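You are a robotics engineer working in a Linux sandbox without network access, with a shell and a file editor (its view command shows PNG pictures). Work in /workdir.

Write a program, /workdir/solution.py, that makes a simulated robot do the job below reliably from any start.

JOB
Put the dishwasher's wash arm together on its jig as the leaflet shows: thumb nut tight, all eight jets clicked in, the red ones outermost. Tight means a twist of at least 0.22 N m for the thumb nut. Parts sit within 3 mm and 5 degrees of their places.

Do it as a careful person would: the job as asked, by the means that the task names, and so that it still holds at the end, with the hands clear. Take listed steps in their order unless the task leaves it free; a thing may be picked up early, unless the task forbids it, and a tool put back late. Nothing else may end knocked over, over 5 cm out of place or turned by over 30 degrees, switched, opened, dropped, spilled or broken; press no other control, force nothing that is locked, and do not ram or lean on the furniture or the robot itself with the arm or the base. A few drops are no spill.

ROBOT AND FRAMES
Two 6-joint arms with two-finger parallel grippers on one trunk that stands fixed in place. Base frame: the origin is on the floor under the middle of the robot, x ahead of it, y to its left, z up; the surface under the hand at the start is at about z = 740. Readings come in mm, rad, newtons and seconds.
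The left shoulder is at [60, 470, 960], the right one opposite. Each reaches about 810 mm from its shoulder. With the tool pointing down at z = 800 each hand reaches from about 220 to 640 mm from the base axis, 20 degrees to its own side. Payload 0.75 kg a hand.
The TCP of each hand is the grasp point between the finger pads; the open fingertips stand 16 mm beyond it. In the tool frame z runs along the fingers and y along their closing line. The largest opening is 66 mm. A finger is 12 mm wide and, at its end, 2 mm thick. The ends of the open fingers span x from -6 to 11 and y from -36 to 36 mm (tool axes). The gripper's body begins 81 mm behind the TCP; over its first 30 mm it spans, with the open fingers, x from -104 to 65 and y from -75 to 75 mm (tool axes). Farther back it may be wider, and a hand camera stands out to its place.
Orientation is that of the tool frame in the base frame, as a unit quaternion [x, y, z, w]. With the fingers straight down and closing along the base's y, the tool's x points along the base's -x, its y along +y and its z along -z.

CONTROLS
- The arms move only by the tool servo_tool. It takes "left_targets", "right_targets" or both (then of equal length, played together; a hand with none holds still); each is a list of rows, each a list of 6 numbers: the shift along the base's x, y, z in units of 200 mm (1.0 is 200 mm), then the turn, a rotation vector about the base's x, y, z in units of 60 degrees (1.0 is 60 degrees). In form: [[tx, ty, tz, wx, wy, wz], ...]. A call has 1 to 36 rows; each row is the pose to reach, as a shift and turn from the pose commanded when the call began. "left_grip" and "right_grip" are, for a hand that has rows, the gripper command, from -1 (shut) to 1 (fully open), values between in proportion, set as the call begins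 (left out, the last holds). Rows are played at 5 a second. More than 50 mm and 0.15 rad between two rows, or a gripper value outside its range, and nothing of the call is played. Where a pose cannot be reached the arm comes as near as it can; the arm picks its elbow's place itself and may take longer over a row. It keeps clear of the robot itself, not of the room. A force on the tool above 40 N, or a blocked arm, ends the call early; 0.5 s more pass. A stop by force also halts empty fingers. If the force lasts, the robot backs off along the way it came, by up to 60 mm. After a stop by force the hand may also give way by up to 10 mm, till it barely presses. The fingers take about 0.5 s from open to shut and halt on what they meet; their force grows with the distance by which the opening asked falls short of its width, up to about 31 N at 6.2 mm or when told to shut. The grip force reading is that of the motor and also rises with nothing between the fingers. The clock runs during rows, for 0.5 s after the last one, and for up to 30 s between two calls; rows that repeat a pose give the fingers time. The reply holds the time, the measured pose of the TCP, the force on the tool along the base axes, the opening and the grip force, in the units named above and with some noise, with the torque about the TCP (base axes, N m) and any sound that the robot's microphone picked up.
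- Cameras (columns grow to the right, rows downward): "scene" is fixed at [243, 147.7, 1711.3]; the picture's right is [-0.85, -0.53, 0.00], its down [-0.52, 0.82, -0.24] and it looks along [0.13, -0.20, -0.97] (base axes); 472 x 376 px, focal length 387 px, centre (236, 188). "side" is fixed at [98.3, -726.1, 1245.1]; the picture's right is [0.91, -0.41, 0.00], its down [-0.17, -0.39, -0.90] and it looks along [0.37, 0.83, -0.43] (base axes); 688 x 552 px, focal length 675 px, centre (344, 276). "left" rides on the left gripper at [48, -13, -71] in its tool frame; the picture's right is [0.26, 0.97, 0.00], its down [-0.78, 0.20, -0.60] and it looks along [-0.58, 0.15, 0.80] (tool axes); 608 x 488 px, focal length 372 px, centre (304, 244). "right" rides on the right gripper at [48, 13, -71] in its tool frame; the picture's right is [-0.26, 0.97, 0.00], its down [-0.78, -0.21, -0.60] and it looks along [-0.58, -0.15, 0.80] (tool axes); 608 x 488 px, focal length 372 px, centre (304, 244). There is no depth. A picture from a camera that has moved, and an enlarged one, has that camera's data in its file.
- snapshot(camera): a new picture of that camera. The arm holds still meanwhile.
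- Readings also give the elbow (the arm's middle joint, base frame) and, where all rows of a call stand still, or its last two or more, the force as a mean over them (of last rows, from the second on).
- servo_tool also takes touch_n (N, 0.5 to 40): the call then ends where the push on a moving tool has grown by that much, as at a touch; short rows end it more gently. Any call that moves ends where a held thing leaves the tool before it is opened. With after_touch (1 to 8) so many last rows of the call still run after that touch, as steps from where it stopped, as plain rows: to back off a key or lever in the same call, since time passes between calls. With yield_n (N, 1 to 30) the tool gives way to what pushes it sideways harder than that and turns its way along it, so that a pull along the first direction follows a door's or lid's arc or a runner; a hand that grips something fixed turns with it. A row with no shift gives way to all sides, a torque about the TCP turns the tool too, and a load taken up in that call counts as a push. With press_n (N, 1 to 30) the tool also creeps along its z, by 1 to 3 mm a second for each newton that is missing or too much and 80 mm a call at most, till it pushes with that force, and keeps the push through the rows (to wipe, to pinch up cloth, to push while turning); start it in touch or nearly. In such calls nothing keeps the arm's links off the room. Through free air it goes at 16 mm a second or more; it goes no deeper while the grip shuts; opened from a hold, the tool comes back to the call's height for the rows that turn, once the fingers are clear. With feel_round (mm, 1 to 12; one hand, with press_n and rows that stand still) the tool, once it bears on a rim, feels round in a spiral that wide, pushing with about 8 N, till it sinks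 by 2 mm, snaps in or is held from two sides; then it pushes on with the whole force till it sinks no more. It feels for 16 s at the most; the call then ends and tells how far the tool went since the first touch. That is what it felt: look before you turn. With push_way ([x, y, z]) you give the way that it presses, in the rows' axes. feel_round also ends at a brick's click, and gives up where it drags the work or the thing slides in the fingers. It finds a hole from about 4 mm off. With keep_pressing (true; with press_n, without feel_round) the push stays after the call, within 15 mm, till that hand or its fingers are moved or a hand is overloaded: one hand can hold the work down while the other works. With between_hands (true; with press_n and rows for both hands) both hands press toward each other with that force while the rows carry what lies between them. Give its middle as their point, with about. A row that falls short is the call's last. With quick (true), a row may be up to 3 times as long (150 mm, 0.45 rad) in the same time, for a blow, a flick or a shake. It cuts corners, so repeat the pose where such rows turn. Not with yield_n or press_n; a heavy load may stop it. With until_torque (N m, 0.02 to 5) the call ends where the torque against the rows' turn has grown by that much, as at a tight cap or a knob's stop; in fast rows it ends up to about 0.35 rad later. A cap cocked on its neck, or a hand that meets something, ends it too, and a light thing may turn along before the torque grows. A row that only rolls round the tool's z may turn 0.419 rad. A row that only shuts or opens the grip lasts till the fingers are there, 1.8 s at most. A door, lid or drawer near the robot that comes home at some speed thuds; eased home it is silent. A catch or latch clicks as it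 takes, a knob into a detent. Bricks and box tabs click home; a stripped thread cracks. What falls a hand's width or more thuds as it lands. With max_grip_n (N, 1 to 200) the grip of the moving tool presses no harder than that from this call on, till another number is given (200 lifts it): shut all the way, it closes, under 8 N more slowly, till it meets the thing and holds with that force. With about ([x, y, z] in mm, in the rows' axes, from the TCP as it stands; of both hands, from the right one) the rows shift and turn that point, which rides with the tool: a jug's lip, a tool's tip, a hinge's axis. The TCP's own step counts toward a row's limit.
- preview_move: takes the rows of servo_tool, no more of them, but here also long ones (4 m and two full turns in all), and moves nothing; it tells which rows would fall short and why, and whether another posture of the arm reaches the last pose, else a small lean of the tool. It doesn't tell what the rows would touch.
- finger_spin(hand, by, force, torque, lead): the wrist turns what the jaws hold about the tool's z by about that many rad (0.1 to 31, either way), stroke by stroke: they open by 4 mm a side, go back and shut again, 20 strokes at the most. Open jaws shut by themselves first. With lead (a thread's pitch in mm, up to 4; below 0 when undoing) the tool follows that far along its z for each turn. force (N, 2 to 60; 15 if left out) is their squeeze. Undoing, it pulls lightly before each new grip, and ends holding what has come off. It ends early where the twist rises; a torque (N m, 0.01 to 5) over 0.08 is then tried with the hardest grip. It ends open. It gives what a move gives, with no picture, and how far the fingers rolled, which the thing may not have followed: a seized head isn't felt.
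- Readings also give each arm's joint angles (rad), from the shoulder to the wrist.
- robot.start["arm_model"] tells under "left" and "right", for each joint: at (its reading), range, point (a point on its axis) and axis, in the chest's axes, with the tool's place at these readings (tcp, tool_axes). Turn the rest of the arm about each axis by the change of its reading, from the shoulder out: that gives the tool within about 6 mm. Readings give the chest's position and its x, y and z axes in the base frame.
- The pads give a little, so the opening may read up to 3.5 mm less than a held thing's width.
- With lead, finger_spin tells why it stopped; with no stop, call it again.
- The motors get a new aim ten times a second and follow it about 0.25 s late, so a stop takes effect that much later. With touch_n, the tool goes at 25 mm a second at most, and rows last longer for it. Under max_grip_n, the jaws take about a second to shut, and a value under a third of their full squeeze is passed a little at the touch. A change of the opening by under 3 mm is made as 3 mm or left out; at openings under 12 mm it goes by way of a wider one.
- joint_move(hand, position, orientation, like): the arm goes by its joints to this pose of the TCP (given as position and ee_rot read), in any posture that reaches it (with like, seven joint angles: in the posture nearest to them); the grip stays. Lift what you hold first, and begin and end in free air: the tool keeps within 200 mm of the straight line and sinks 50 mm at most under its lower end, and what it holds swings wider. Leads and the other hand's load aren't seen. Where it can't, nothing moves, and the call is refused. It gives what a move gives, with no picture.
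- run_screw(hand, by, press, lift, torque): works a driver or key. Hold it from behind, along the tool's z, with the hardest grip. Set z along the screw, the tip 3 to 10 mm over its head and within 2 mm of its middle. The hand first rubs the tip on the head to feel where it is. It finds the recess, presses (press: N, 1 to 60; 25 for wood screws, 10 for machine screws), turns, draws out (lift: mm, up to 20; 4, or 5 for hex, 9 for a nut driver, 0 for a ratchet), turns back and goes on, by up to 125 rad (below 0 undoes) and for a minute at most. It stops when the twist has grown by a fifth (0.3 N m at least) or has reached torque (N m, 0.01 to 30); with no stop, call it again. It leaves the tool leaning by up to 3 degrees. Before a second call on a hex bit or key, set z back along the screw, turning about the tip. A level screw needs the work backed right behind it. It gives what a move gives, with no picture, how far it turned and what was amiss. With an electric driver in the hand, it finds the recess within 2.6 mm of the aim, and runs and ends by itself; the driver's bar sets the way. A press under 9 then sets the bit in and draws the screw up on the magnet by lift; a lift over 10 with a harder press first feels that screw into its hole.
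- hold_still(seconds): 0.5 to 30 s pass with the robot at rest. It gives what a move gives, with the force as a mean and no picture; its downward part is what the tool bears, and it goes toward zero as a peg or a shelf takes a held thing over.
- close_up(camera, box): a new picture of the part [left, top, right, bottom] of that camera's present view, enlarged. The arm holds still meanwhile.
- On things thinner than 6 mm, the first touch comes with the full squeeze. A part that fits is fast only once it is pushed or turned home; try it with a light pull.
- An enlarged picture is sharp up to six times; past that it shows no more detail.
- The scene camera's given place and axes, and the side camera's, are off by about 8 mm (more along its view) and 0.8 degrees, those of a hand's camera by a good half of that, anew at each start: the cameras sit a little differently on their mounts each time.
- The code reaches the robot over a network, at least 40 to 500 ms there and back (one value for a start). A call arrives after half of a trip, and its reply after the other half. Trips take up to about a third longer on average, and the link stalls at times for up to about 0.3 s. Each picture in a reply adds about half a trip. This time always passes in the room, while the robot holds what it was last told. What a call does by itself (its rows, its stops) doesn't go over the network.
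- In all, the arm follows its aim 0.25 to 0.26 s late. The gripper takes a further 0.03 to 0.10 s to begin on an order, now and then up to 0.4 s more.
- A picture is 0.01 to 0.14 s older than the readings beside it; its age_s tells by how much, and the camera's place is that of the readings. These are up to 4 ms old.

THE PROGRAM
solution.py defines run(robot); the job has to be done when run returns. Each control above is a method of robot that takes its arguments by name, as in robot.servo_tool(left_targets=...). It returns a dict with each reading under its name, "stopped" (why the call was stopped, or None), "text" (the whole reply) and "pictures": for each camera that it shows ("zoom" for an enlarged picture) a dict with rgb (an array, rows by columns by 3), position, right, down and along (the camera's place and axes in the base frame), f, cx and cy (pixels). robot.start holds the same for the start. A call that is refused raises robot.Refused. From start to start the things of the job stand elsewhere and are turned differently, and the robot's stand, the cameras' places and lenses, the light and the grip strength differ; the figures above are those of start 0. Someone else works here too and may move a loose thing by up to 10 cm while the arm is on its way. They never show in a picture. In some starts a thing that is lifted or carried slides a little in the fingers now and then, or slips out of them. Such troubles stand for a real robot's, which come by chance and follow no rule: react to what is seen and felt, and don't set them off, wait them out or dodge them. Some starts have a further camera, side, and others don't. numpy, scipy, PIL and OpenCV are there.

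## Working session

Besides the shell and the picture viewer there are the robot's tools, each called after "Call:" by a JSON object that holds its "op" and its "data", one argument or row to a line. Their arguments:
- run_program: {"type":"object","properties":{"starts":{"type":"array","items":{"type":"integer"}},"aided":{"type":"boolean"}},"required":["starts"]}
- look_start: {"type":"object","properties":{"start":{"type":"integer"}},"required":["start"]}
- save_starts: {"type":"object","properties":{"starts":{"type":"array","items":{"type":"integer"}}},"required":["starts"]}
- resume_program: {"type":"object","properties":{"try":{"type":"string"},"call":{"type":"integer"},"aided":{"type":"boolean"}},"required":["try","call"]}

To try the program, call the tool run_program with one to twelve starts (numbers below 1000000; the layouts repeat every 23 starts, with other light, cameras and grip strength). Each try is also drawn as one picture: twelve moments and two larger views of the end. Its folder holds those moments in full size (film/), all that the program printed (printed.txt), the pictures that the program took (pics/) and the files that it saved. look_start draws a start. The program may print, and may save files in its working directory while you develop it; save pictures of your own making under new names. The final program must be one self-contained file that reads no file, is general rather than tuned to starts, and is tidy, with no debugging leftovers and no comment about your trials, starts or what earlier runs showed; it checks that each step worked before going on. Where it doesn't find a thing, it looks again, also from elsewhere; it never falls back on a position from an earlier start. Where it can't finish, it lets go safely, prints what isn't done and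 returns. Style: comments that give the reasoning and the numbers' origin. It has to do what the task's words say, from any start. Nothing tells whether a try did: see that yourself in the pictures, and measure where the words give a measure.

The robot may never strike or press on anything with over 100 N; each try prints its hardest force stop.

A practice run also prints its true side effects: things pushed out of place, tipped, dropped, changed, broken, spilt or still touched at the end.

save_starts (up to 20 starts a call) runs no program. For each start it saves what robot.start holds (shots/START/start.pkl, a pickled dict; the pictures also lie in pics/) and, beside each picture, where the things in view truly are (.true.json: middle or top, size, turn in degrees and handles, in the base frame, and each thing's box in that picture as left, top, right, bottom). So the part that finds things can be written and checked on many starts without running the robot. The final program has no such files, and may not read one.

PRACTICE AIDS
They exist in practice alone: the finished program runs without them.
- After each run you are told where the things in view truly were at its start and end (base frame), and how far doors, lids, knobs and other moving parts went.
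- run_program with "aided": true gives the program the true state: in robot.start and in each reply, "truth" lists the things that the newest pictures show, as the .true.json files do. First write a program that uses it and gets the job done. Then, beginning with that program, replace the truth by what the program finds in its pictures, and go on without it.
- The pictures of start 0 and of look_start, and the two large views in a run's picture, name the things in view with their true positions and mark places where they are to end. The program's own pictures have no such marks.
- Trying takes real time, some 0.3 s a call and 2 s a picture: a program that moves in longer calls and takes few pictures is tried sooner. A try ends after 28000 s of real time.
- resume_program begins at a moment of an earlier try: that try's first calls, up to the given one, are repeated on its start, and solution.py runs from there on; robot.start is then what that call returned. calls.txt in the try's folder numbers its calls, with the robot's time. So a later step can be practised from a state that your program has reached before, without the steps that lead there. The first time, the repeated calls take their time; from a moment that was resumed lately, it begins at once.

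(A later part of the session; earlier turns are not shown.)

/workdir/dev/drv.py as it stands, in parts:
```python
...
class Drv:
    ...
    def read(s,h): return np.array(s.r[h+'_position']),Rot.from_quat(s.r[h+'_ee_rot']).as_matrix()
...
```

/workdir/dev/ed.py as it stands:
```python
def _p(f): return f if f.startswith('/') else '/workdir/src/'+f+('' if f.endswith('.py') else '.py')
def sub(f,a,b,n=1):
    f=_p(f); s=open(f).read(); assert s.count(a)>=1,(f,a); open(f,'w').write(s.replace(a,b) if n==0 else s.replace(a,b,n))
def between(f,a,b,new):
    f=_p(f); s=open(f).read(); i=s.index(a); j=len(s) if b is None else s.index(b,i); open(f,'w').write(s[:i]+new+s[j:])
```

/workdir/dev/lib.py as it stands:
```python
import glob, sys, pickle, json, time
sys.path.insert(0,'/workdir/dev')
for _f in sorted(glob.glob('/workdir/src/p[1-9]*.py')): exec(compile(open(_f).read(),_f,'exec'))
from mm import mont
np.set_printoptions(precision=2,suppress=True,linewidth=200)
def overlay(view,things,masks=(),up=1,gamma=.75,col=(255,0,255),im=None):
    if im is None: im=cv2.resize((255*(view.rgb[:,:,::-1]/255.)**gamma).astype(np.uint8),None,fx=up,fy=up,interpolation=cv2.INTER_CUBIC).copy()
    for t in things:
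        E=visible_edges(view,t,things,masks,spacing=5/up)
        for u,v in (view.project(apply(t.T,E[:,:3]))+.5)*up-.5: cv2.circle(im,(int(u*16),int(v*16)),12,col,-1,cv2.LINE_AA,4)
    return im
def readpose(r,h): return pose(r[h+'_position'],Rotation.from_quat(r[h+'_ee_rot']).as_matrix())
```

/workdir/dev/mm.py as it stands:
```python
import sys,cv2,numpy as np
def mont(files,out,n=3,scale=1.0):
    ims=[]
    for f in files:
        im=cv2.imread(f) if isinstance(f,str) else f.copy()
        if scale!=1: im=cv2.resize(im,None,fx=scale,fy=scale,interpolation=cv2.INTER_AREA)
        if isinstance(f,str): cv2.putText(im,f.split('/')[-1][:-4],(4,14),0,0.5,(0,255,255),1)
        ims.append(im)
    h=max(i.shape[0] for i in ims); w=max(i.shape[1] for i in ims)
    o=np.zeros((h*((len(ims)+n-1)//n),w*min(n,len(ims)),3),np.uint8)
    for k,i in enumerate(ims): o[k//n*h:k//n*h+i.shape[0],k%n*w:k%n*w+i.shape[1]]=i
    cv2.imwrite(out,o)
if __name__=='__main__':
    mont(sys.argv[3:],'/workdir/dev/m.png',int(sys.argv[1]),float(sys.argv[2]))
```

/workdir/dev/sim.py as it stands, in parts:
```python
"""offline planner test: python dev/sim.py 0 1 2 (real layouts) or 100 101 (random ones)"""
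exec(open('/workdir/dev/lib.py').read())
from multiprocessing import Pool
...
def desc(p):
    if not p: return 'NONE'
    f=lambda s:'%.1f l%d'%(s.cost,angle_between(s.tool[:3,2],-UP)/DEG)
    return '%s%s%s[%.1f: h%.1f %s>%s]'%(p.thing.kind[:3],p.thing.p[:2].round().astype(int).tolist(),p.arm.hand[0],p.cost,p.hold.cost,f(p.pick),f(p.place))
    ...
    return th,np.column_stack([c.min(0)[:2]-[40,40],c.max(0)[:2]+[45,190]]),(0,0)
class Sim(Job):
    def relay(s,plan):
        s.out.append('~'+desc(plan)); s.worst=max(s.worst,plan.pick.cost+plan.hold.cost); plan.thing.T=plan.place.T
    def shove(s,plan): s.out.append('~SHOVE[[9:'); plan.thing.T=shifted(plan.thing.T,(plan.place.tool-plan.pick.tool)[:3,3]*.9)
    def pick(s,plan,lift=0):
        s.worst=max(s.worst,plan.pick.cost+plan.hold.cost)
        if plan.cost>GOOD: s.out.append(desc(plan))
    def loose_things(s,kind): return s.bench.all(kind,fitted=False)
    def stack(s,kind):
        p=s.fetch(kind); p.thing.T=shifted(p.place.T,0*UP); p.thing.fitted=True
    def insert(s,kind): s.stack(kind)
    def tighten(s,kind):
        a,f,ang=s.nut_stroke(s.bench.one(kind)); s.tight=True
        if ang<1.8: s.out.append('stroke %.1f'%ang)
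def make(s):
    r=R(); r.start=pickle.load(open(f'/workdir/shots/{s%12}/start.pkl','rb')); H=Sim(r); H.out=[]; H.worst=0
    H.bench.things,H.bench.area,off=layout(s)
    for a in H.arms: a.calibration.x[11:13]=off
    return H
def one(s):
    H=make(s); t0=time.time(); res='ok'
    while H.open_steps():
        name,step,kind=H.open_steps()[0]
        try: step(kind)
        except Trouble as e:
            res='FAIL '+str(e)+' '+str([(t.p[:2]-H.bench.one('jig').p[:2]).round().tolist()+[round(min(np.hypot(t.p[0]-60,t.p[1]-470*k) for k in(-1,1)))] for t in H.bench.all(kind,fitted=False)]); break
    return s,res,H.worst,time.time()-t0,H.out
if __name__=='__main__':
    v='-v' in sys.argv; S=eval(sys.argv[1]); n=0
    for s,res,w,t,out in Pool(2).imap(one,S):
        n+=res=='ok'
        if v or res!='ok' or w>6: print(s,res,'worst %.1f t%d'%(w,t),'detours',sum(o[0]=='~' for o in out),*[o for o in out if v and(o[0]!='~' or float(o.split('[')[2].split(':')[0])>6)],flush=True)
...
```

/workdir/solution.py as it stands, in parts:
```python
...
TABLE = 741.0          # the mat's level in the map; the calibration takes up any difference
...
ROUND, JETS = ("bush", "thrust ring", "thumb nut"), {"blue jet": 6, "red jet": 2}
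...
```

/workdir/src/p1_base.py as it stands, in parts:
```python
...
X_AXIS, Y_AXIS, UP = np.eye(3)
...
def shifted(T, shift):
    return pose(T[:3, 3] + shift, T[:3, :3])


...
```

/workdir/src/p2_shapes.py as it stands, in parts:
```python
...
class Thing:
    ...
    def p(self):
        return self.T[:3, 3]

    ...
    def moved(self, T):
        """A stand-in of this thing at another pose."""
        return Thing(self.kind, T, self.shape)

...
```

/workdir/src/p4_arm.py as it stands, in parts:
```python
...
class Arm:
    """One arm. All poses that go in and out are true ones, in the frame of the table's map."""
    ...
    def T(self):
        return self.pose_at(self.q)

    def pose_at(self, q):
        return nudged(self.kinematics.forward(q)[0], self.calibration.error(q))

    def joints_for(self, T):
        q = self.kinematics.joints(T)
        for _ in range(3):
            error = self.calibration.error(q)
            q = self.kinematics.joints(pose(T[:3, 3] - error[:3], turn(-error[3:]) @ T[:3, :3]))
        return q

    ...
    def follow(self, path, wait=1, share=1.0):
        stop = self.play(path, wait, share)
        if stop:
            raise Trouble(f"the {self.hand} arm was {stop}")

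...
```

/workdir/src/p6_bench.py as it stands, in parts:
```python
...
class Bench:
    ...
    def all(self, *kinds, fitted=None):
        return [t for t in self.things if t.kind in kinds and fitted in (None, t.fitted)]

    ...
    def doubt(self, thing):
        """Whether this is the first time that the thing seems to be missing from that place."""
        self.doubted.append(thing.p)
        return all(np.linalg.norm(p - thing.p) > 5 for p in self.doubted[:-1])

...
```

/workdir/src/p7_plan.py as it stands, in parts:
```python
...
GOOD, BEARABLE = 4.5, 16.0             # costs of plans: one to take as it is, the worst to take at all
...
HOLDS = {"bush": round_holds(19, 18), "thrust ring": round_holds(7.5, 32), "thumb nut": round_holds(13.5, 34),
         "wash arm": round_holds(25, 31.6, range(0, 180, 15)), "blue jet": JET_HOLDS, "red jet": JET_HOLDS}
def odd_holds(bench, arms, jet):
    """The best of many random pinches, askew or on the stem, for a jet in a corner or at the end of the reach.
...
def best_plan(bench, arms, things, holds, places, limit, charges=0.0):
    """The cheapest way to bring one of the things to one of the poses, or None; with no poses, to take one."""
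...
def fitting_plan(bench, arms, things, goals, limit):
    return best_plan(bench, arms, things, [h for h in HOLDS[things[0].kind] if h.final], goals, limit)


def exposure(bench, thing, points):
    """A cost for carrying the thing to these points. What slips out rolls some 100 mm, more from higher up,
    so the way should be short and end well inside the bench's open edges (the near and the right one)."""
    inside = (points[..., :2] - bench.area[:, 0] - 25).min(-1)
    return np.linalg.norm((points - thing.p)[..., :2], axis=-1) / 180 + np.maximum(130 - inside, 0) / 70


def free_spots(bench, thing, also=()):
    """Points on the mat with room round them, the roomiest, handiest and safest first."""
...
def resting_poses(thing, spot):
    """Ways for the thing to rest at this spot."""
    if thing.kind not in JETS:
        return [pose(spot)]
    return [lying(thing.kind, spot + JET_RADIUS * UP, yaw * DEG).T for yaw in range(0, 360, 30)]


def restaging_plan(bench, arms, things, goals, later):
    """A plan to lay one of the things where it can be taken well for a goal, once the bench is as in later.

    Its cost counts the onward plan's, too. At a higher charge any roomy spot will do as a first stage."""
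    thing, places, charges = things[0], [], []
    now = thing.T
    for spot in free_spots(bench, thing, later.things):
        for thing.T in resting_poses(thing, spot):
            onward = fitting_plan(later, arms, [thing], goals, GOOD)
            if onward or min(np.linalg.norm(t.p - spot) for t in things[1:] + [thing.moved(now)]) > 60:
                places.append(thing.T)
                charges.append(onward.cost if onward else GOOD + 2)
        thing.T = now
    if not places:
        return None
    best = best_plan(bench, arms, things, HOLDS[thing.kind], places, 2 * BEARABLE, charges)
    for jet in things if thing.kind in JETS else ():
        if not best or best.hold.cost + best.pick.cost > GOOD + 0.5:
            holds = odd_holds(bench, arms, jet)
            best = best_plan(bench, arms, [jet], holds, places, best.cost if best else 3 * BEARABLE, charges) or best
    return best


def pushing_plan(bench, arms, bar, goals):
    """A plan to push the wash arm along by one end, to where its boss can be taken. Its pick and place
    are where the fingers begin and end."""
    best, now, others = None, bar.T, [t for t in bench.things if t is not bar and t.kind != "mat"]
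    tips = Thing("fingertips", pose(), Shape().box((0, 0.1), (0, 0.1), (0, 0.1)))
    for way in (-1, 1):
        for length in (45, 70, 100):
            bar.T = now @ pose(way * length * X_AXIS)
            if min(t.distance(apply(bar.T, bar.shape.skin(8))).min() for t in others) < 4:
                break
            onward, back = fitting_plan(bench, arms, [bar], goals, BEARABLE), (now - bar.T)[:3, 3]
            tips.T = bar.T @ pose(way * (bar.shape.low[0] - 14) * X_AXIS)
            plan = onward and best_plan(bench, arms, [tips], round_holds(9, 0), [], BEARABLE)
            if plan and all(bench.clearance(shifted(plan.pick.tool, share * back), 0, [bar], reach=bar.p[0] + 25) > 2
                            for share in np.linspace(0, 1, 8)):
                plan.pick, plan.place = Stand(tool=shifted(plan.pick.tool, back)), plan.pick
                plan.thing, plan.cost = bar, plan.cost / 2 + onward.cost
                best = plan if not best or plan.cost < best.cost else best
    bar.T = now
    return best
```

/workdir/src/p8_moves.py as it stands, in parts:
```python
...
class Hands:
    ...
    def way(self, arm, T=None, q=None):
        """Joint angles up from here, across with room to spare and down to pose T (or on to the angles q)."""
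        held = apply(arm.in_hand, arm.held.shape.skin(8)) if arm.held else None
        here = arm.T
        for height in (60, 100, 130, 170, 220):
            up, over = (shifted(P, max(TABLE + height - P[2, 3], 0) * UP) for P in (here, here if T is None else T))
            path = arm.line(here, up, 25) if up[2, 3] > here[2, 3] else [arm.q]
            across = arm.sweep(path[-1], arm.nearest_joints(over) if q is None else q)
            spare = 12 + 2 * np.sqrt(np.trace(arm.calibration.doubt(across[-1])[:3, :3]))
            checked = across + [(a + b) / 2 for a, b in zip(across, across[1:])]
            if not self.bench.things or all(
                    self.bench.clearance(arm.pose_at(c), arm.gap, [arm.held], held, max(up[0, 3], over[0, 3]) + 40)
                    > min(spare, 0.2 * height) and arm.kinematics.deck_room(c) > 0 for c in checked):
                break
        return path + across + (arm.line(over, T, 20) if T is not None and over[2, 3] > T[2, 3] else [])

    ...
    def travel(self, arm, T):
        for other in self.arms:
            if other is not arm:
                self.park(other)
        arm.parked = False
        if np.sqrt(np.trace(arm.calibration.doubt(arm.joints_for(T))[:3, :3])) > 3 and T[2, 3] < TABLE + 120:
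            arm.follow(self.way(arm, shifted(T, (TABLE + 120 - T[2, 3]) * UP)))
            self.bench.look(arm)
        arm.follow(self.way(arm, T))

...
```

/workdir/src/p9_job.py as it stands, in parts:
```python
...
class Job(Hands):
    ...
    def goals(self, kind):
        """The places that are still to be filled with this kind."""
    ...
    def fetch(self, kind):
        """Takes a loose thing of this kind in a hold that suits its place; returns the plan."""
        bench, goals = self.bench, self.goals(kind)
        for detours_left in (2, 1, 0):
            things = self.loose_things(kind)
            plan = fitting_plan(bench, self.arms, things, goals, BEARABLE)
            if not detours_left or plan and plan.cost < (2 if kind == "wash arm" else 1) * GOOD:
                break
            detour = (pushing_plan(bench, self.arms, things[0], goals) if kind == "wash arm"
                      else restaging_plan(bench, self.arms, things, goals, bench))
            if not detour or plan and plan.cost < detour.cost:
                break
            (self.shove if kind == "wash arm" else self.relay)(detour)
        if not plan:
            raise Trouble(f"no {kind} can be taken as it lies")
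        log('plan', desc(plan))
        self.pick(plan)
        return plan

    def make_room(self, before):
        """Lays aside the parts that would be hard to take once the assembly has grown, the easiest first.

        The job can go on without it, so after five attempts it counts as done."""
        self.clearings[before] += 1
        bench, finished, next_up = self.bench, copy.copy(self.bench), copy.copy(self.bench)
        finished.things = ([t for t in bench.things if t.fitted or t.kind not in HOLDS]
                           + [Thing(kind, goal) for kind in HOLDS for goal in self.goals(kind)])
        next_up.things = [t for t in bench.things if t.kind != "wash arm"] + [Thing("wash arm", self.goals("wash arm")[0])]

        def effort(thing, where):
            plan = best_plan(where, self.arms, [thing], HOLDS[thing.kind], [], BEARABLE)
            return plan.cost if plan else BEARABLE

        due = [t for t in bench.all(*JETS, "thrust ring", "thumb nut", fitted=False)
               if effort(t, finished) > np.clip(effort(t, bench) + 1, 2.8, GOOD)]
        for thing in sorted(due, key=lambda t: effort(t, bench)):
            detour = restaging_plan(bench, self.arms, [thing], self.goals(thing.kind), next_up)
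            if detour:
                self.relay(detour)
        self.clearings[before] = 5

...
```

```bash
cd /workdir; cat > /tmp/ed1.py <<'EOF'
import sys; sys.path.insert(0,'/workdir/dev')
from ed import *
between('p7_plan','def restaging_plan(','def pushing_plan(','''def effort(bench, arms, thing):
    """What it costs just to take the thing, in any hold."""
    plan = best_plan(bench, arms, [thing], HOLDS[thing.kind], [], BEARABLE)
    return plan.cost if plan else BEARABLE


def restaging_plan(bench, arms, thing, goals, later):
    """A plan to lay the thing where it can be taken well for a goal, once the bench is as in later.

    Its cost counts the onward plan's, too. At a higher charge any roomy spot will do as a first stage."""
    places, charges, now = [], [], thing.moved(thing.T)
    for spot in free_spots(bench, thing, later.things):
        for thing.T in resting_poses(thing, spot):
            onward = fitting_plan(later, arms, [thing], goals, GOOD)
            if onward or np.linalg.norm(now.p - spot) > 60:
                places.append(thing.T)
                charges.append((onward.cost if onward else GOOD + 2) + exposure(bench, now, spot))
        thing.T = now.T
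    if not places:
        return None
    best = best_plan(bench, arms, [thing], HOLDS[thing.kind], places, 2 * BEARABLE, charges)
    if thing.kind in JETS and (not best or best.hold.cost + best.pick.cost > GOOD + 0.5):
        holds = odd_holds(bench, arms, thing)
        best = best_plan(bench, arms, [thing], holds, places, best.cost if best else 3 * BEARABLE, charges) or best
    return best


''')
sub('p9_job','''            detour = (pushing_plan(bench, self.arms, things[0], goals) if kind == "wash arm"
                      else restaging_plan(bench, self.arms, things, goals, bench))
''','''            detours = (pushing_plan(bench, self.arms, t, goals) if kind == "wash arm"
                       else restaging_plan(bench, self.arms, t, goals, bench)
                       for t in sorted(things, key=lambda t: effort(bench, self.arms, t)))
            detour = next(filter(None, detours), None)
''')
between('p9_job','''
        def effort(thing, where):''','''            if detour:
                self.relay(detour)''','''        efforts = {t: effort(bench, self.arms, t) for t in bench.all(*JETS, "thrust ring", "thumb nut", fitted=False)}
        due = [t for t in efforts if effort(finished, self.arms, t) > np.clip(efforts[t] + 1, 2.8, GOOD)]
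        for thing in sorted(due, key=efforts.get):
            detour = restaging_plan(bench, self.arms, thing, self.goals(thing.kind), next_up)
''')
sub('p8_moves','''        for height in (60, 100, 130, 170, 220):
''','''        # The lower a thing is carried, the less far it rolls if it slips out.
        for height in (38, 50, 65, 80, 100, 115, 130, 150, 180, 220) if arm.held else (60, 100, 130, 170, 220):
''')
sub('p8_moves','> min(spare, 0.2 * height) and','> np.clip(0.2 * height, 12, spare) and')
sub('p8_moves','''        if np.sqrt(np.trace(arm.calibration.doubt(arm.joints_for(T))[:3, :3])) > 3 and T[2, 3] < TABLE + 120:
            arm.follow(self.way(arm, shifted(T, (TABLE + 120 - T[2, 3]) * UP)))
''','''        unsure = np.sqrt(np.trace(arm.calibration.doubt(arm.joints_for(T))[:3, :3]))
        safe = TABLE + min(40 + 10 * unsure, 120)
        if unsure > 3 and T[2, 3] < safe:      # in a posture not seen before, look before going low
            arm.follow(self.way(arm, shifted(T, (safe - T[2, 3]) * UP)))
''')
s=open('/workdir/dev/sim.py').read()
s=s.replace("class Sim(Job):\n","""def risk(s,plan,above):
    if plan.thing.kind not in JETS: return
    arm=plan.arm; q0=arm.joints_for(shifted(plan.pick.tool,30*UP))
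    Arm.q=property(lambda s:q0); Arm.gap=property(lambda s:16); arm.held,arm.in_hand=plan.thing,plan.hold.in_hand
    keep=arm.calibration.P; arm.calibration.P=keep*0.004
    P=np.array([arm.pose_at(q)@arm.in_hand for q in s.way(arm,shifted(plan.place.tool,above*UP))]); arm.held=None; arm.calibration.P=keep
    h=P[:,2,3]-TABLE-8; m=h*(.35+.9*np.sin(2*np.arcsin(P[:,2,2].clip(-1,1)))**2)+15
    d=(P[:,:2,3]-s.bench.area[:,0]-25).clip(0); r=(.4*np.exp(-.9*d/m[:,None])).sum(1)
    s.risks.append((above,r.mean(),r.sum()/5,h.max(),len(P)/5))
class Sim(Job):
""").replace("        s.out.append('~'+desc(plan));","        risk(s,plan,16); s.out.append('~'+desc(plan));").replace("p=s.fetch(kind); p.thing.T","p=s.fetch(kind); risk(s,p,28); s.costs.append(p.cost); p.thing.T").replace("H.out=[];","H.out=[]; H.risks=[]; H.costs=[];")
s=s.replace("time.time()-t0,H.out","time.time()-t0,H.out,H.risks,H.costs").replace("for s,res,w,t,out in","RS=[]; CS=[]\n    for s,res,w,t,out,rs,cs in").replace("        n+=res=='ok'","        n+=res=='ok'; RS+=rs; CS+=cs")
s+="""    RS=np.array(RS)
    for a in(16,28): r=RS[RS[:,0]==a]; print(a,'per start %.1f'%(len(r)/len(S)),'risk/carry %.3f risk s %.3f height %.0f time %.1f'%tuple(r[:,1:].mean(0)))
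    print('costs',np.percentile(CS,[50,75,90,97,100]))
"""
open('/workdir/dev/sim.py','w').write(s)
EOF
python /tmp/ed1.py; export OMP_NUM_THREADS=1; time python dev/sim.py 'range(12)'; mv src src_new; cp -r src_bak8 src; python dev/sim.py 'range(12)'; rm -r src; mv src_new src
```

```text
5 ok worst 7.1 t37 detours 5
ok 12 of 12
16 per start 6.5 risk/carry 0.017 risk s 0.100 height 49 time 5.0
28 per start 8.0 risk/carry 0.069 risk s 0.470 height 109 time 7.0
costs [2.26 2.59 3.41 4.53 8.32]
5 ok worst 7.0 t38 detours 6
ok 12 of 12
16 per start 6.6 risk/carry 0.044 risk s 0.238 height 65 time 5.1
28 per start 8.0 risk/carry 0.105 risk s 0.780 height 115 time 7.4
costs [2.26 2.52 3.15 4.47 8.32]
real	3m48.359s
user	7m7.423s
sys	0m0.156s
```

```bash
cd /workdir; dev/L 031_start23 160 182 | grep -v ' r \[' ; dev/L 031_start33 178 197 | grep 'line up\|held\|plan' ; dev/L 031_start32 200 222 | grep 'line up\|held\|plan'
```

```text
 431 #037 look right unsure 0.007 score 0.86 [0.24 -0.23 -0.07 -0.03 0. -0.]
 431 close 0.92 146
 434 reach 3 [-0.41 -0.82 -0.81 -0.48 0.75 0.05]
 436 gripped 32.20 32.90
 440 #038 held thumb nut [0.85] [-1.19 -0.34 1.91 0.53 -3.05 0.24]
 460 CHECKPOINT thumb nut over call 228 clock 345.10
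 461 #039 look right unsure 0.006 score 0.84 [0.13 -0.13 -0.42 -0.07 0.03 0.04]
 461 #040 held thumb nut [0.78] [0.5 0.02 -0.04 0.17 1.89 -0.16]
 461 line up [-1.53 -3.87 -9.25 1.9 2.05 -0.03]
 464 #041 look right unsure 0.004 score 0.86 [0.2 0.33 0.24 -0. 0.01 0.04]
 464 #042 held thumb nut [0.75, 0.73, 0.9] [-3.2 0.11 -1.5 0.99 -15.1 0.42]
 464 line up [-2.41 1.62 1.49 3.45 -15.45 -0.09]
 469 #043 look right unsure 0.005 score 0.84 [0.19 -0.08 -0.28 -0.08 -0. 0.09]
 469 #044 held thumb nut [0.85] [3.1 -0.16 1.21 0.07 13.75 0.21]
 469 line up [3.95 0.69 -15.45 -4.27 13.5 0.06]
 473 #045 look right unsure 0.005 score 0.86 [0.16 0.02 -0.26 -0.04 0.02 -0.1]
 473 #046 held thumb nut [0.77] [0.49 -0.55 -0.21 1.99 1.47 0.02]
 473 line up [-0.12 -0.19 -13.33 -2.24 0.95 0.03]
 475 TROUBLE put the thumb nut on the thumb nut doesn't line up with its place 
 494 #047 look right unsure 0.008 score 0.80 [0.42 -0.42 0.51 -0.05 -0.04 -0.05]
 435 #038 held thumb nut [0.82] [-1.67 0.5 1.59 -2.14 -4.89 -0.5]
 441 #040 held thumb nut [0.96] [1.54 -0.58 -0.06 1.96 5.1 0.67]
 441 line up [-0.96 4.22 -17.25 3.84 4.39 0.14]
 444 #042 held thumb nut [0.86] [-1.58 0.89 0.71 -2.38 -4.05 -0.62]
 444 line up [0.24 -0.73 -16.97 -3.07 -3.31 0.08]
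 447 #044 held thumb nut [0.84] [-0.37 0.32 0.19 -1. -0.85 -0.36]
 447 line up [0.51 -0.63 -7.51 -1.44 -2.11 0.03]
 449 #046 held thumb nut [0.89] [1.99 -1.02 -0.79 2.67 5.28 0.86]
 449 line up [0.06 -0.4 -0.47 4.51 4.24 0.14]
 451 TROUBLE put the thumb nut on the thumb nut doesn't line up with its place 
 529 #040 held thumb nut [0.87] [-2.11 -0.7 1.71 1.82 -4.49 0.33]
 552 #042 held thumb nut [0.86] [0.21 -0.04 0.01 0.68 0.77 0.13]
 552 line up [1.49 -4.61 -11.41 -0.04 1.15 -0.]
 555 #044 held thumb nut [0.82] [0.88 0.13 -0.21 -0.48 2.66 0.18]
 555 line up [-0.38 1.83 -4.62 -0.95 2.43 -0.01]
 559 #046 held thumb nut [0.86] [-0.89 -0.37 0.24 1.12 -2.67 0.5]
 559 line up [-1.46 -0.85 -0.93 -0.08 -2.88 -0.03]
 562 #048 held thumb nut [0.94] [2.21 0.68 -0.74 -1.71 6.2 -0.55]
 562 line up [2.16 1.84 7.74 -0.97 5.55 -0.09]
 563 TROUBLE put the thumb nut on the thumb nut doesn't line up with its place 
```

```bash
cd /workdir; dev/L 031_start29 98 215 | grep -v ' r \[' | cut -c1-150
```

```text
 281 reach 7 [-0.15 -0.51 -0.23 -0.28 0.4 0.32]
 283 gripped 30.40 31.40
 288 #021 held wash arm [0.91] [0.43 0.16 1.31 -0.06 2.06 0.13]
 291 CHECKPOINT wash arm over call 158 clock 250.50
 292 #022 look left unsure 0.005 score 0.88 [0.09 0.13 -0.08 0.03 -0.07 -0.01]
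 293 #023 held wash arm [0.92] [-0.07 -0.01 -0.09 -0.02 -0.2 -0.02]
 293 line up [-4.1 0.91 -17.26 -0.12 0.55 0.35]
 296 #024 look left unsure 0.005 score 0.92 [0.19 0.15 0.12 0.01 -0.05 0.04]
 296 #025 held wash arm [0.9] [-0.4 -0.2 -0.94 -0.31 -1.96 -0.1]
 296 line up [-0.89 -0.58 -13.38 -0.05 -1.79 -0.43]
 302 #026 look left unsure 0.005 score 0.90 [-0.12 0.04 0.12 0.03 0. -0.08]
 302 #027 held wash arm [0.89] [0.38 -0.18 0.12 0.34 1.49 0.1]
 302 line up [1.7 -0.13 -13.82 0.45 2. 0.26]
 303 lower 0 off [-3.55 0.7 40.72] tilt 0.6 F [-4.2 3.4 -2.3] M [-0.02 -0.03 -0.03] lead [13. 17. -10. -17. -9. 12.]
 306 lower 0 off [-1.38 0.94 35.57] tilt 0.4 F [-3.2 3.8 -1.8] M [-0.05 0.02 -0.04] lead [14. 15. -9. -23. -12. 13.]
 307 lower 0 off [-0.49 0.7 32.27] tilt 0.3 F [-3.6 2.4 -1.4] M [0.06 0.07 0.04] lead [15. 13. -3. -25. -24. 17.]
 308 lower 0 off [0.08 -0.58 31.82] tilt 0.2 F [-2.9 3.4 -0.9] M [0.02 0.04 0.01] lead [15. 15. -2. -25. -23. 19.]
 310 lower 0 off [0.23 -0.18 28.05] tilt 0.3 F [-3.6 3.9 -0.8] M [0.05 0.01 0.04] lead [13. 11. 3. -16. -25. 14.]
 311 lower 0 off [2.39 -1.3 28.78] tilt 0.5 F [-0.5 -2.1 -0.7] M [0.09 0.1 0.] lead [10. 12. 13. -17. -21. 12.]
 312 lower 0 off [0.18 0.21 26.75] tilt 0.1 F [0.7 -1.3 -1.2] M [-0.07 -0.04 -0.03] lead [9. 12. 9. -14. -17. 9.]
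 313 lower 0 off [0.61 0.51 26.22] tilt 0.1 F [0.4 0.5 -0.9] M [-0.03 0.03 0.] lead [8. 13. 12. -14. -24. 4.]
 315 lower 0 off [-0.17 0.35 24.42] tilt 0.1 F [1.4 -1.5 -0.5] M [0.1 0.1 0.02] lead [9. 14. 12. -15. -27. 5.]
 316 lower 0 off [0.94 -0.02 23.39] tilt 0.4 F [-0.7 1.1 3.5] M [0.16 0.13 0.05] lead [9. 16. 9. -22. -21. 15.]
 318 press off [-0.3 0.74 22.6] tilt 0.6 F [-1.8 0.3 4.9] M [-0.22 -0.13 -0.07] lead [8. 34. 2. -24. -3. 13.]
 321 press off [-1.14 1.04 20.53] tilt 0.7 F [0.8 1.7 11.] M [-0.09 -0.27 -0.02] lead [8. 44. 9. -29. -5. 13.]
 323 press off [-1.6 1.11 17.98] tilt 0.4 F [2.1 -2.2 15.5] M [0.04 -0.06 0.01] lead [9. 51. 19. -27. -10. 14.]
 326 press off [-2.38 1.35 16.64] tilt 0.6 F [-0.2 1. 13.8] M [-0.13 -0.21 -0.03] lead [10. 58. 10. -29. -3. 19.]
 328 press off [-3.51 1.94 15.09] tilt 1.1 F [0.1 -0.5 16.4] M [-0.05 -0.22 0.] lead [11. 70. 7. -31. -0. 10.]
 330 press off [-2.92 1.59 13.06] tilt 0.8 F [-2.6 0.8 24.6] M [0.19 0.11 0.09] lead [10. 65. 19. -23. -17. 9.]
 332 press off [-3.17 1.34 13.17] tilt 0.8 F [-4.3 3. 15.8] M [-0.22 0.04 -0.07] lead [10. 58. 1. -17. -10. 10.]
 334 press off [-2.81 1.35 12.93] tilt 0.8 F [-6.7 5.8 18.] M [0.01 -0.13 0.03] lead [14. 63. 4. -36. -13. 20.]
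 336 press off [-2.64 1.26 12.84] tilt 0.8 F [-5. 3.1 19.2] M [0.25 0.14 0.] lead [12. 61. 19. -19. -31. -2.]
 339 eased off [-2.28 0.8 12.9] tilt 0.5 F [-8.6 5.5 13.9] M [0.12 0.19 -0.07] lead [11. 33. 8. -19. -26. 10.]
 348 #028 in place wash arm 0.89 [-0.13 0.39 16.67] 3.30
 348 TROUBLE put the wash arm on the wash arm is stuck over its place 
 366 #029 look left unsure 0.006 score 0.88 [-0.37 -0.57 0.34 0.14 -0.17 0.03]
 366 locate wash arm 0.82 314 []
 369 #030 look left unsure 0.004 score 0.84 [-0.14 0.24 0.05 0.12 -0.06 -0.05]
 369 close 0.77 413
 373 reach 3 [0.45 0.11 -0.84 0.23 0.24 0.11]
 376 gripped 31.10 31.10
 377 #031 held wash arm [0.85] [1.32 -0.04 -1.13 -1.58 0.86 -0.39]
 380 press off [-1.71 0.36 17.2] tilt 1.6 F [-3.1 0.3 6.4] M [-0.18 -0.24 0.05] lead [-1. 20. 9. 15. -4. -3.]
 382 press off [-1.38 0.84 16.86] tilt 0.6 F [-0.3 0.3 13.5] M [-0.16 -0.27 0.07] lead [-1. 35. 12. 13. 1. 6.]
 384 press off [-1.13 1.29 16.03] tilt 0.4 F [3.1 -2.3 15.3] M [-0.12 -0.07 0.] lead [-3. 38. 28. 18. -15. -1.]
 387 press off [-0.39 1.78 12.44] tilt 0.4 F [-1.6 0.6 15.] M [-0.24 -0.18 0.02] lead [-5. 40. 23. 24. -7. -0.]
 389 press off [-0.26 1.68 12.36] tilt 0.4 F [-1.4 0.9 17.4] M [-0.07 -0.27 -0.08] lead [-3. 48. 23. 15. -4. -4.]
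 392 press off [-0.16 1.75 11.72] tilt 0.3 F [1.6 -0.3 19.4] M [0.08 0.07 -0.06] lead [-5. 41. 40. 13. -21. 6.]
 394 press off [-0.24 1.78 11.46] tilt 0.5 F [-1.2 1.3 18.1] M [-0.16 -0.11 -0.06] lead [-7. 42. 29. 21. -16. -12.]
 397 press off [-0.18 1.86 11.34] tilt 0.4 F [-1. 2.4 17.5] M [-0.06 -0.18 -0.06] lead [-4. 47. 20. 10. -6. -0.]
 399 press off [-0.11 1.84 9.3] tilt 0.2 F [3.1 -0.6 20.4] M [0.05 0.03 -0.1] lead [-6. 37. 36. 15. -22. -10.]
 402 press off [-0.2 1.89 9.37] tilt 0.5 F [-4.8 4.3 16.4] M [-0.15 -0.13 -0.06] lead [-8. 36. 24. 21. -18. -8.]
 404 press off [-0.2 1.8 9.27] tilt 0.5 F [-0.4 2.3 16.6] M [-0.08 -0.13 -0.09] lead [-5. 42. 25. 11. -14. -11.]
 407 press off [0.07 1.77 8.92] tilt 0.2 F [2.9 1.5 23.8] M [0.15 0.15 -0.09] lead [-6. 39. 40. 15. -28. -1.]
 409 eased off [0.56 1.51 9.27] tilt 0.1 F [-0.5 0.6 11.6] M [0.2 0.22 -0.11] lead [-1. 2. 20. 10. -29. 1.]
 416 #032 in place wash arm 0.71 [-0.3 -0.44 12.64] 3.00
 416 TROUBLE put the wash arm on the wash arm is stuck over its place 
 422 #033 look left unsure 0.004 score 0.85 [0.02 -0.07 -0.21 0.05 -0.04 -0.04]
 422 locate wash arm 0.77 324 []
 425 #034 look left unsure 0.003 score 0.84 [0.01 -0.06 0.11 0.04 -0.02 -0.01]
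 425 close 0.75 409
 430 reach 4 [0.01 0.23 -0.57 0.1 0.09 0.08]
 433 gripped 31.10 30.80
 434 #035 held wash arm [0.83] [0.41 -0.34 0.33 -0.14 1.27 -0.]
 437 press off [-0.12 1.79 11.62] tilt 2.2 F [-3.4 1.2 8.7] M [-0.15 -0.04 -0.01] lead [-1. 23. 11. 20. -8. -2.]
 439 press off [0.3 1.51 11.34] tilt 1.4 F [-3.6 2.9 13.1] M [-0.18 -0.14 0.08] lead [-1. 33. 22. 21. -10. 4.]
 441 press off [0.45 1.73 7.87] tilt 1.0 F [4.9 -3.2 15.8] M [-0.08 0.1 -0.04] lead [-4. 32. 40. 28. -17. -2.]
 443 press off [0.43 2.13 6.6] tilt 0.1 F [-0.4 0.5 15.5] M [-0.18 -0.12 0.13] lead [-4. 39. 29. 30. -9. 2.]
 445 press off [0.36 2.05 6.5] tilt 0.2 F [-1.3 -0.6 17.9] M [-0.19 -0.16 0.05] lead [-2. 47. 28. 20. -5. -2.]
 448 press off [0.63 1.91 6.37] tilt 0.1 F [5.1 -1.7 23.7] M [0.05 0.07 0.] lead [-5. 40. 42. 20. -21. 8.]
 450 press off [0.38 2.04 6.3] tilt 0.2 F [-1.7 2. 16.2] M [-0.18 -0.02 -0.07] lead [-7. 32. 23. 25. -14. -6.]
 452 press off [0.26 2.05 6.22] tilt 0.2 F [-1.7 2.6 14.7] M [0. -0.31 0.12] lead [-4. 42. 16. 15. -4. 1.]
 455 press off [0.42 1.83 6.11] tilt 0.3 F [3.3 -0.7 21.8] M [0.07 0.13 -0.07] lead [-4. 38. 44. 16. -29. -2.]
 457 eased off [0.48 1.49 6.46] tilt 0.1 F [-1.3 1.8 5.1] M [0.21 0.2 -0.04] lead [-2. 5. 22. 10. -29. 0.]
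 464 #036 in place wash arm 0.65 [-0.24 0.35 15.41] 0.31
 464 TROUBLE put the wash arm on the wash arm is stuck over its place 
 486 #037 in place wash arm 0.88 [0.52 0.07 9.7] 3.49
 486 CHECKPOINT stock call 259 clock 374.80
 499 #038 look left unsure 0.003 score 0.88 [0.07 -0.06 0.07 0.07 -0.01 -0.01]
 499 locate wash arm 0.81 332 []
 501 #039 look left unsure 0.003 score 0.81 [0.21 -0.23 0.12 0.03 -0.04 -0.02]
 501 close 0.75 421
 509 reach 7 [0.23 -0.39 0.73 -0.12 -0.02 0.08]
 511 gripped 31.10 30.90
 513 #040 held wash arm [0.88] [1.49 0.46 -1.77 -1.61 0.63 -0.53]
 515 press off [-0.28 1.03 12.17] tilt 2.8 F [-5.6 2.7 0.6] M [-0.09 -0.01 0.03] lead [-2. -5. -27. 13. 18. -13.]
 517 press off [-0.06 0.49 11.42] tilt 2.2 F [-8.4 4.8 2.3] M [-0.1 0.11 0.01] lead [-4. 5. -30. 21. 15. -17.]
 518 press off [0.76 -0.15 10.67] tilt 1.5 F [-12.4 9.3 7.9] M [-0.05 0.12 -0.02] lead [-2. 10. -20. 14. 2. -12.]
 520 press off [0.89 -0.5 10.5] tilt 0.6 F [-6.6 3. 11.9] M [-0.21 0.03 0.05] lead [-4. 27. -16. 26. 20. -12.]
 521 press off [0.8 -0.55 9.33] tilt 0.3 F [1.7 -1.3 15.7] M [-0.06 -0.02 0.02] lead [-2. 39. -7. 21. 29. -14.]
 523 press off [0.87 -0.56 8.74] tilt 0.3 F [4.5 -2.8 17.7] M [-0.08 0.1 -0.02] lead [-3. 35. 10. 23. 14. -3.]
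 525 press off [0.44 -0.05 7.29] tilt 0.4 F [0.2 -1.3 16.1] M [-0.22 -0.03 -0.01] lead [-3. 37. -4. 28. 25. -13.]
 528 press off [0.34 -0.02 7.09] tilt 0.3 F [-0.1 -0.7 15.5] M [-0.15 -0.25 0.14] lead [1. 44. -8. 11. 33. 4.]
 530 press off [0.08 -0.04 5.6] tilt 0.0 F [3.5 -2.5 18.7] M [-0.06 0.01 0.01] lead [-1. 38. 14. 17. 13. -7.]
 532 press off [0.03 0.12 5.39] tilt 0.1 F [0.2 -0.4 16.8] M [-0.25 -0.12 0.09] lead [-4. 41. -3. 28. 26. -9.]
 534 press off [0. 0.05 5.28] tilt 0.1 F [4.6 -2.5 18.7] M [-0.13 -0.06 -0.03] lead [-1. 46. -4. 17. 30. -11.]
 536 press off [0.01 0.34 2.99] tilt 0.3 F [5.7 -3.7 19.2] M [-0.01 0.08 -0.02] lead [-1. 38. -4. 17. 26. -5.]
 539 press off [-0.11 0.32 2.9] tilt 0.3 F [-0.7 0.3 15.6] M [-0.2 -0.05 -0.02] lead [-3. 38. -16. 27. 32. -18.]
 541 press off [-0.11 0.42 2.78] tilt 0.0 F [-0.3 0.1 15.4] M [-0.06 -0.24 0.04] lead [0. 47. -21. 17. 42. -4.]
 543 press off [-0.05 0.35 2.71] tilt 0.1 F [3. -1.8 17.] M [0.06 -0.07 0.04] lead [-1. 42. 3. 21. 17. -10.]
 546 eased off [-0.03 0.31 2.87] tilt 0.2 F [0.7 0.3 12.6] M [0.18 0.08 -0.05] lead [-1. 14. -11. 13. 11. -10.]
 555 #041 in place wash arm 0.85 [-0.01 -0.74 4.58] 2.37
```

```bash
cd /workdir; python dev/mm.py 3 0.8 runs/031_start29/o/027.jpg runs/031_start29/o/028.jpg runs/031_start29/o/029.jpg runs/031_start29/o/032.jpg runs/031_start29/o/038.jpg runs/031_start29/o/041.jpg; dev/L 031_start29 215 400 | grep 'in place\|eased'
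```

```text
 555 #041 in place wash arm 0.85 [-0.01 -0.74 4.58] 2.37
 587 eased off [-0.28 1.14 1.95] tilt 0.6 F [4. 0.8 10.3] M [0.03 0.13 -0.02] lead [-5. 25. -11. 10. 16. -9.]
 596 #045 in place wash arm 0.74 [-0.2 0.25 4.01] 2.05
 625 eased off [-0.1 0.94 0.87] tilt 0.9 F [-3.3 1.6 7.2] M [-0.01 0.01 -0.01] lead [0. 18. -26. 11. 18. -10.]
 631 #049 in place wash arm 0.83 [-0.45 -0.26 4.02] 1.83
 654 #050 in place wash arm 0.92 [0.45 -0.14 4.34] 2.26
 705 eased off [-0.26 0.28 1.42] tilt 0.4 F [-2.2 1.8 4.7] M [-0.13 -0.34 0.07] lead [1. 21. -21. 11. 34. -13.]
 711 #054 in place wash arm 0.85 [-0.04 -0.4 3.75] 1.50
 735 eased off [0.01 0.67 0.23] tilt 0.7 F [-3.7 1.3 1.7] M [0.01 0.02 0.01] lead [2. 5. -19. 5. 16. -11.]
 740 #058 in place wash arm 0.85 [0.01 -0.01 2.96] 1.52
 776 eased off [-0.16 0.62 0.97] tilt 0.5 F [-4.7 4.5 6.3] M [-0.04 -0.1 0.04] lead [-1. 23. -21. 7. 18. -12.]
 783 #062 in place wash arm 0.88 [-0.16 -0.1 3.35] 1.53
 801 #063 in place wash arm 0.93 [0.34 0.21 3.85] 1.97
 833 eased off [-0.81 1.9 -2.17] tilt 0.8 F [-2.4 4. 5.3] M [-0.09 -0.28 0.06] lead [4. 22. 2. -10. 0. 2.]
 840 #067 in place wash arm 0.83 [-0.67 1.27 1.56] 1.35
 934 eased off [0.62 0.58 0.01] tilt 0.8 F [-7.2 -7.8 6.6] M [-0.1 -0.12 -0.04] lead [-0. -28. 16. -5. -23. 17.]
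 939 #076 in place thrust ring 0.89 [0.14 0.88 0.04] 0.59
```

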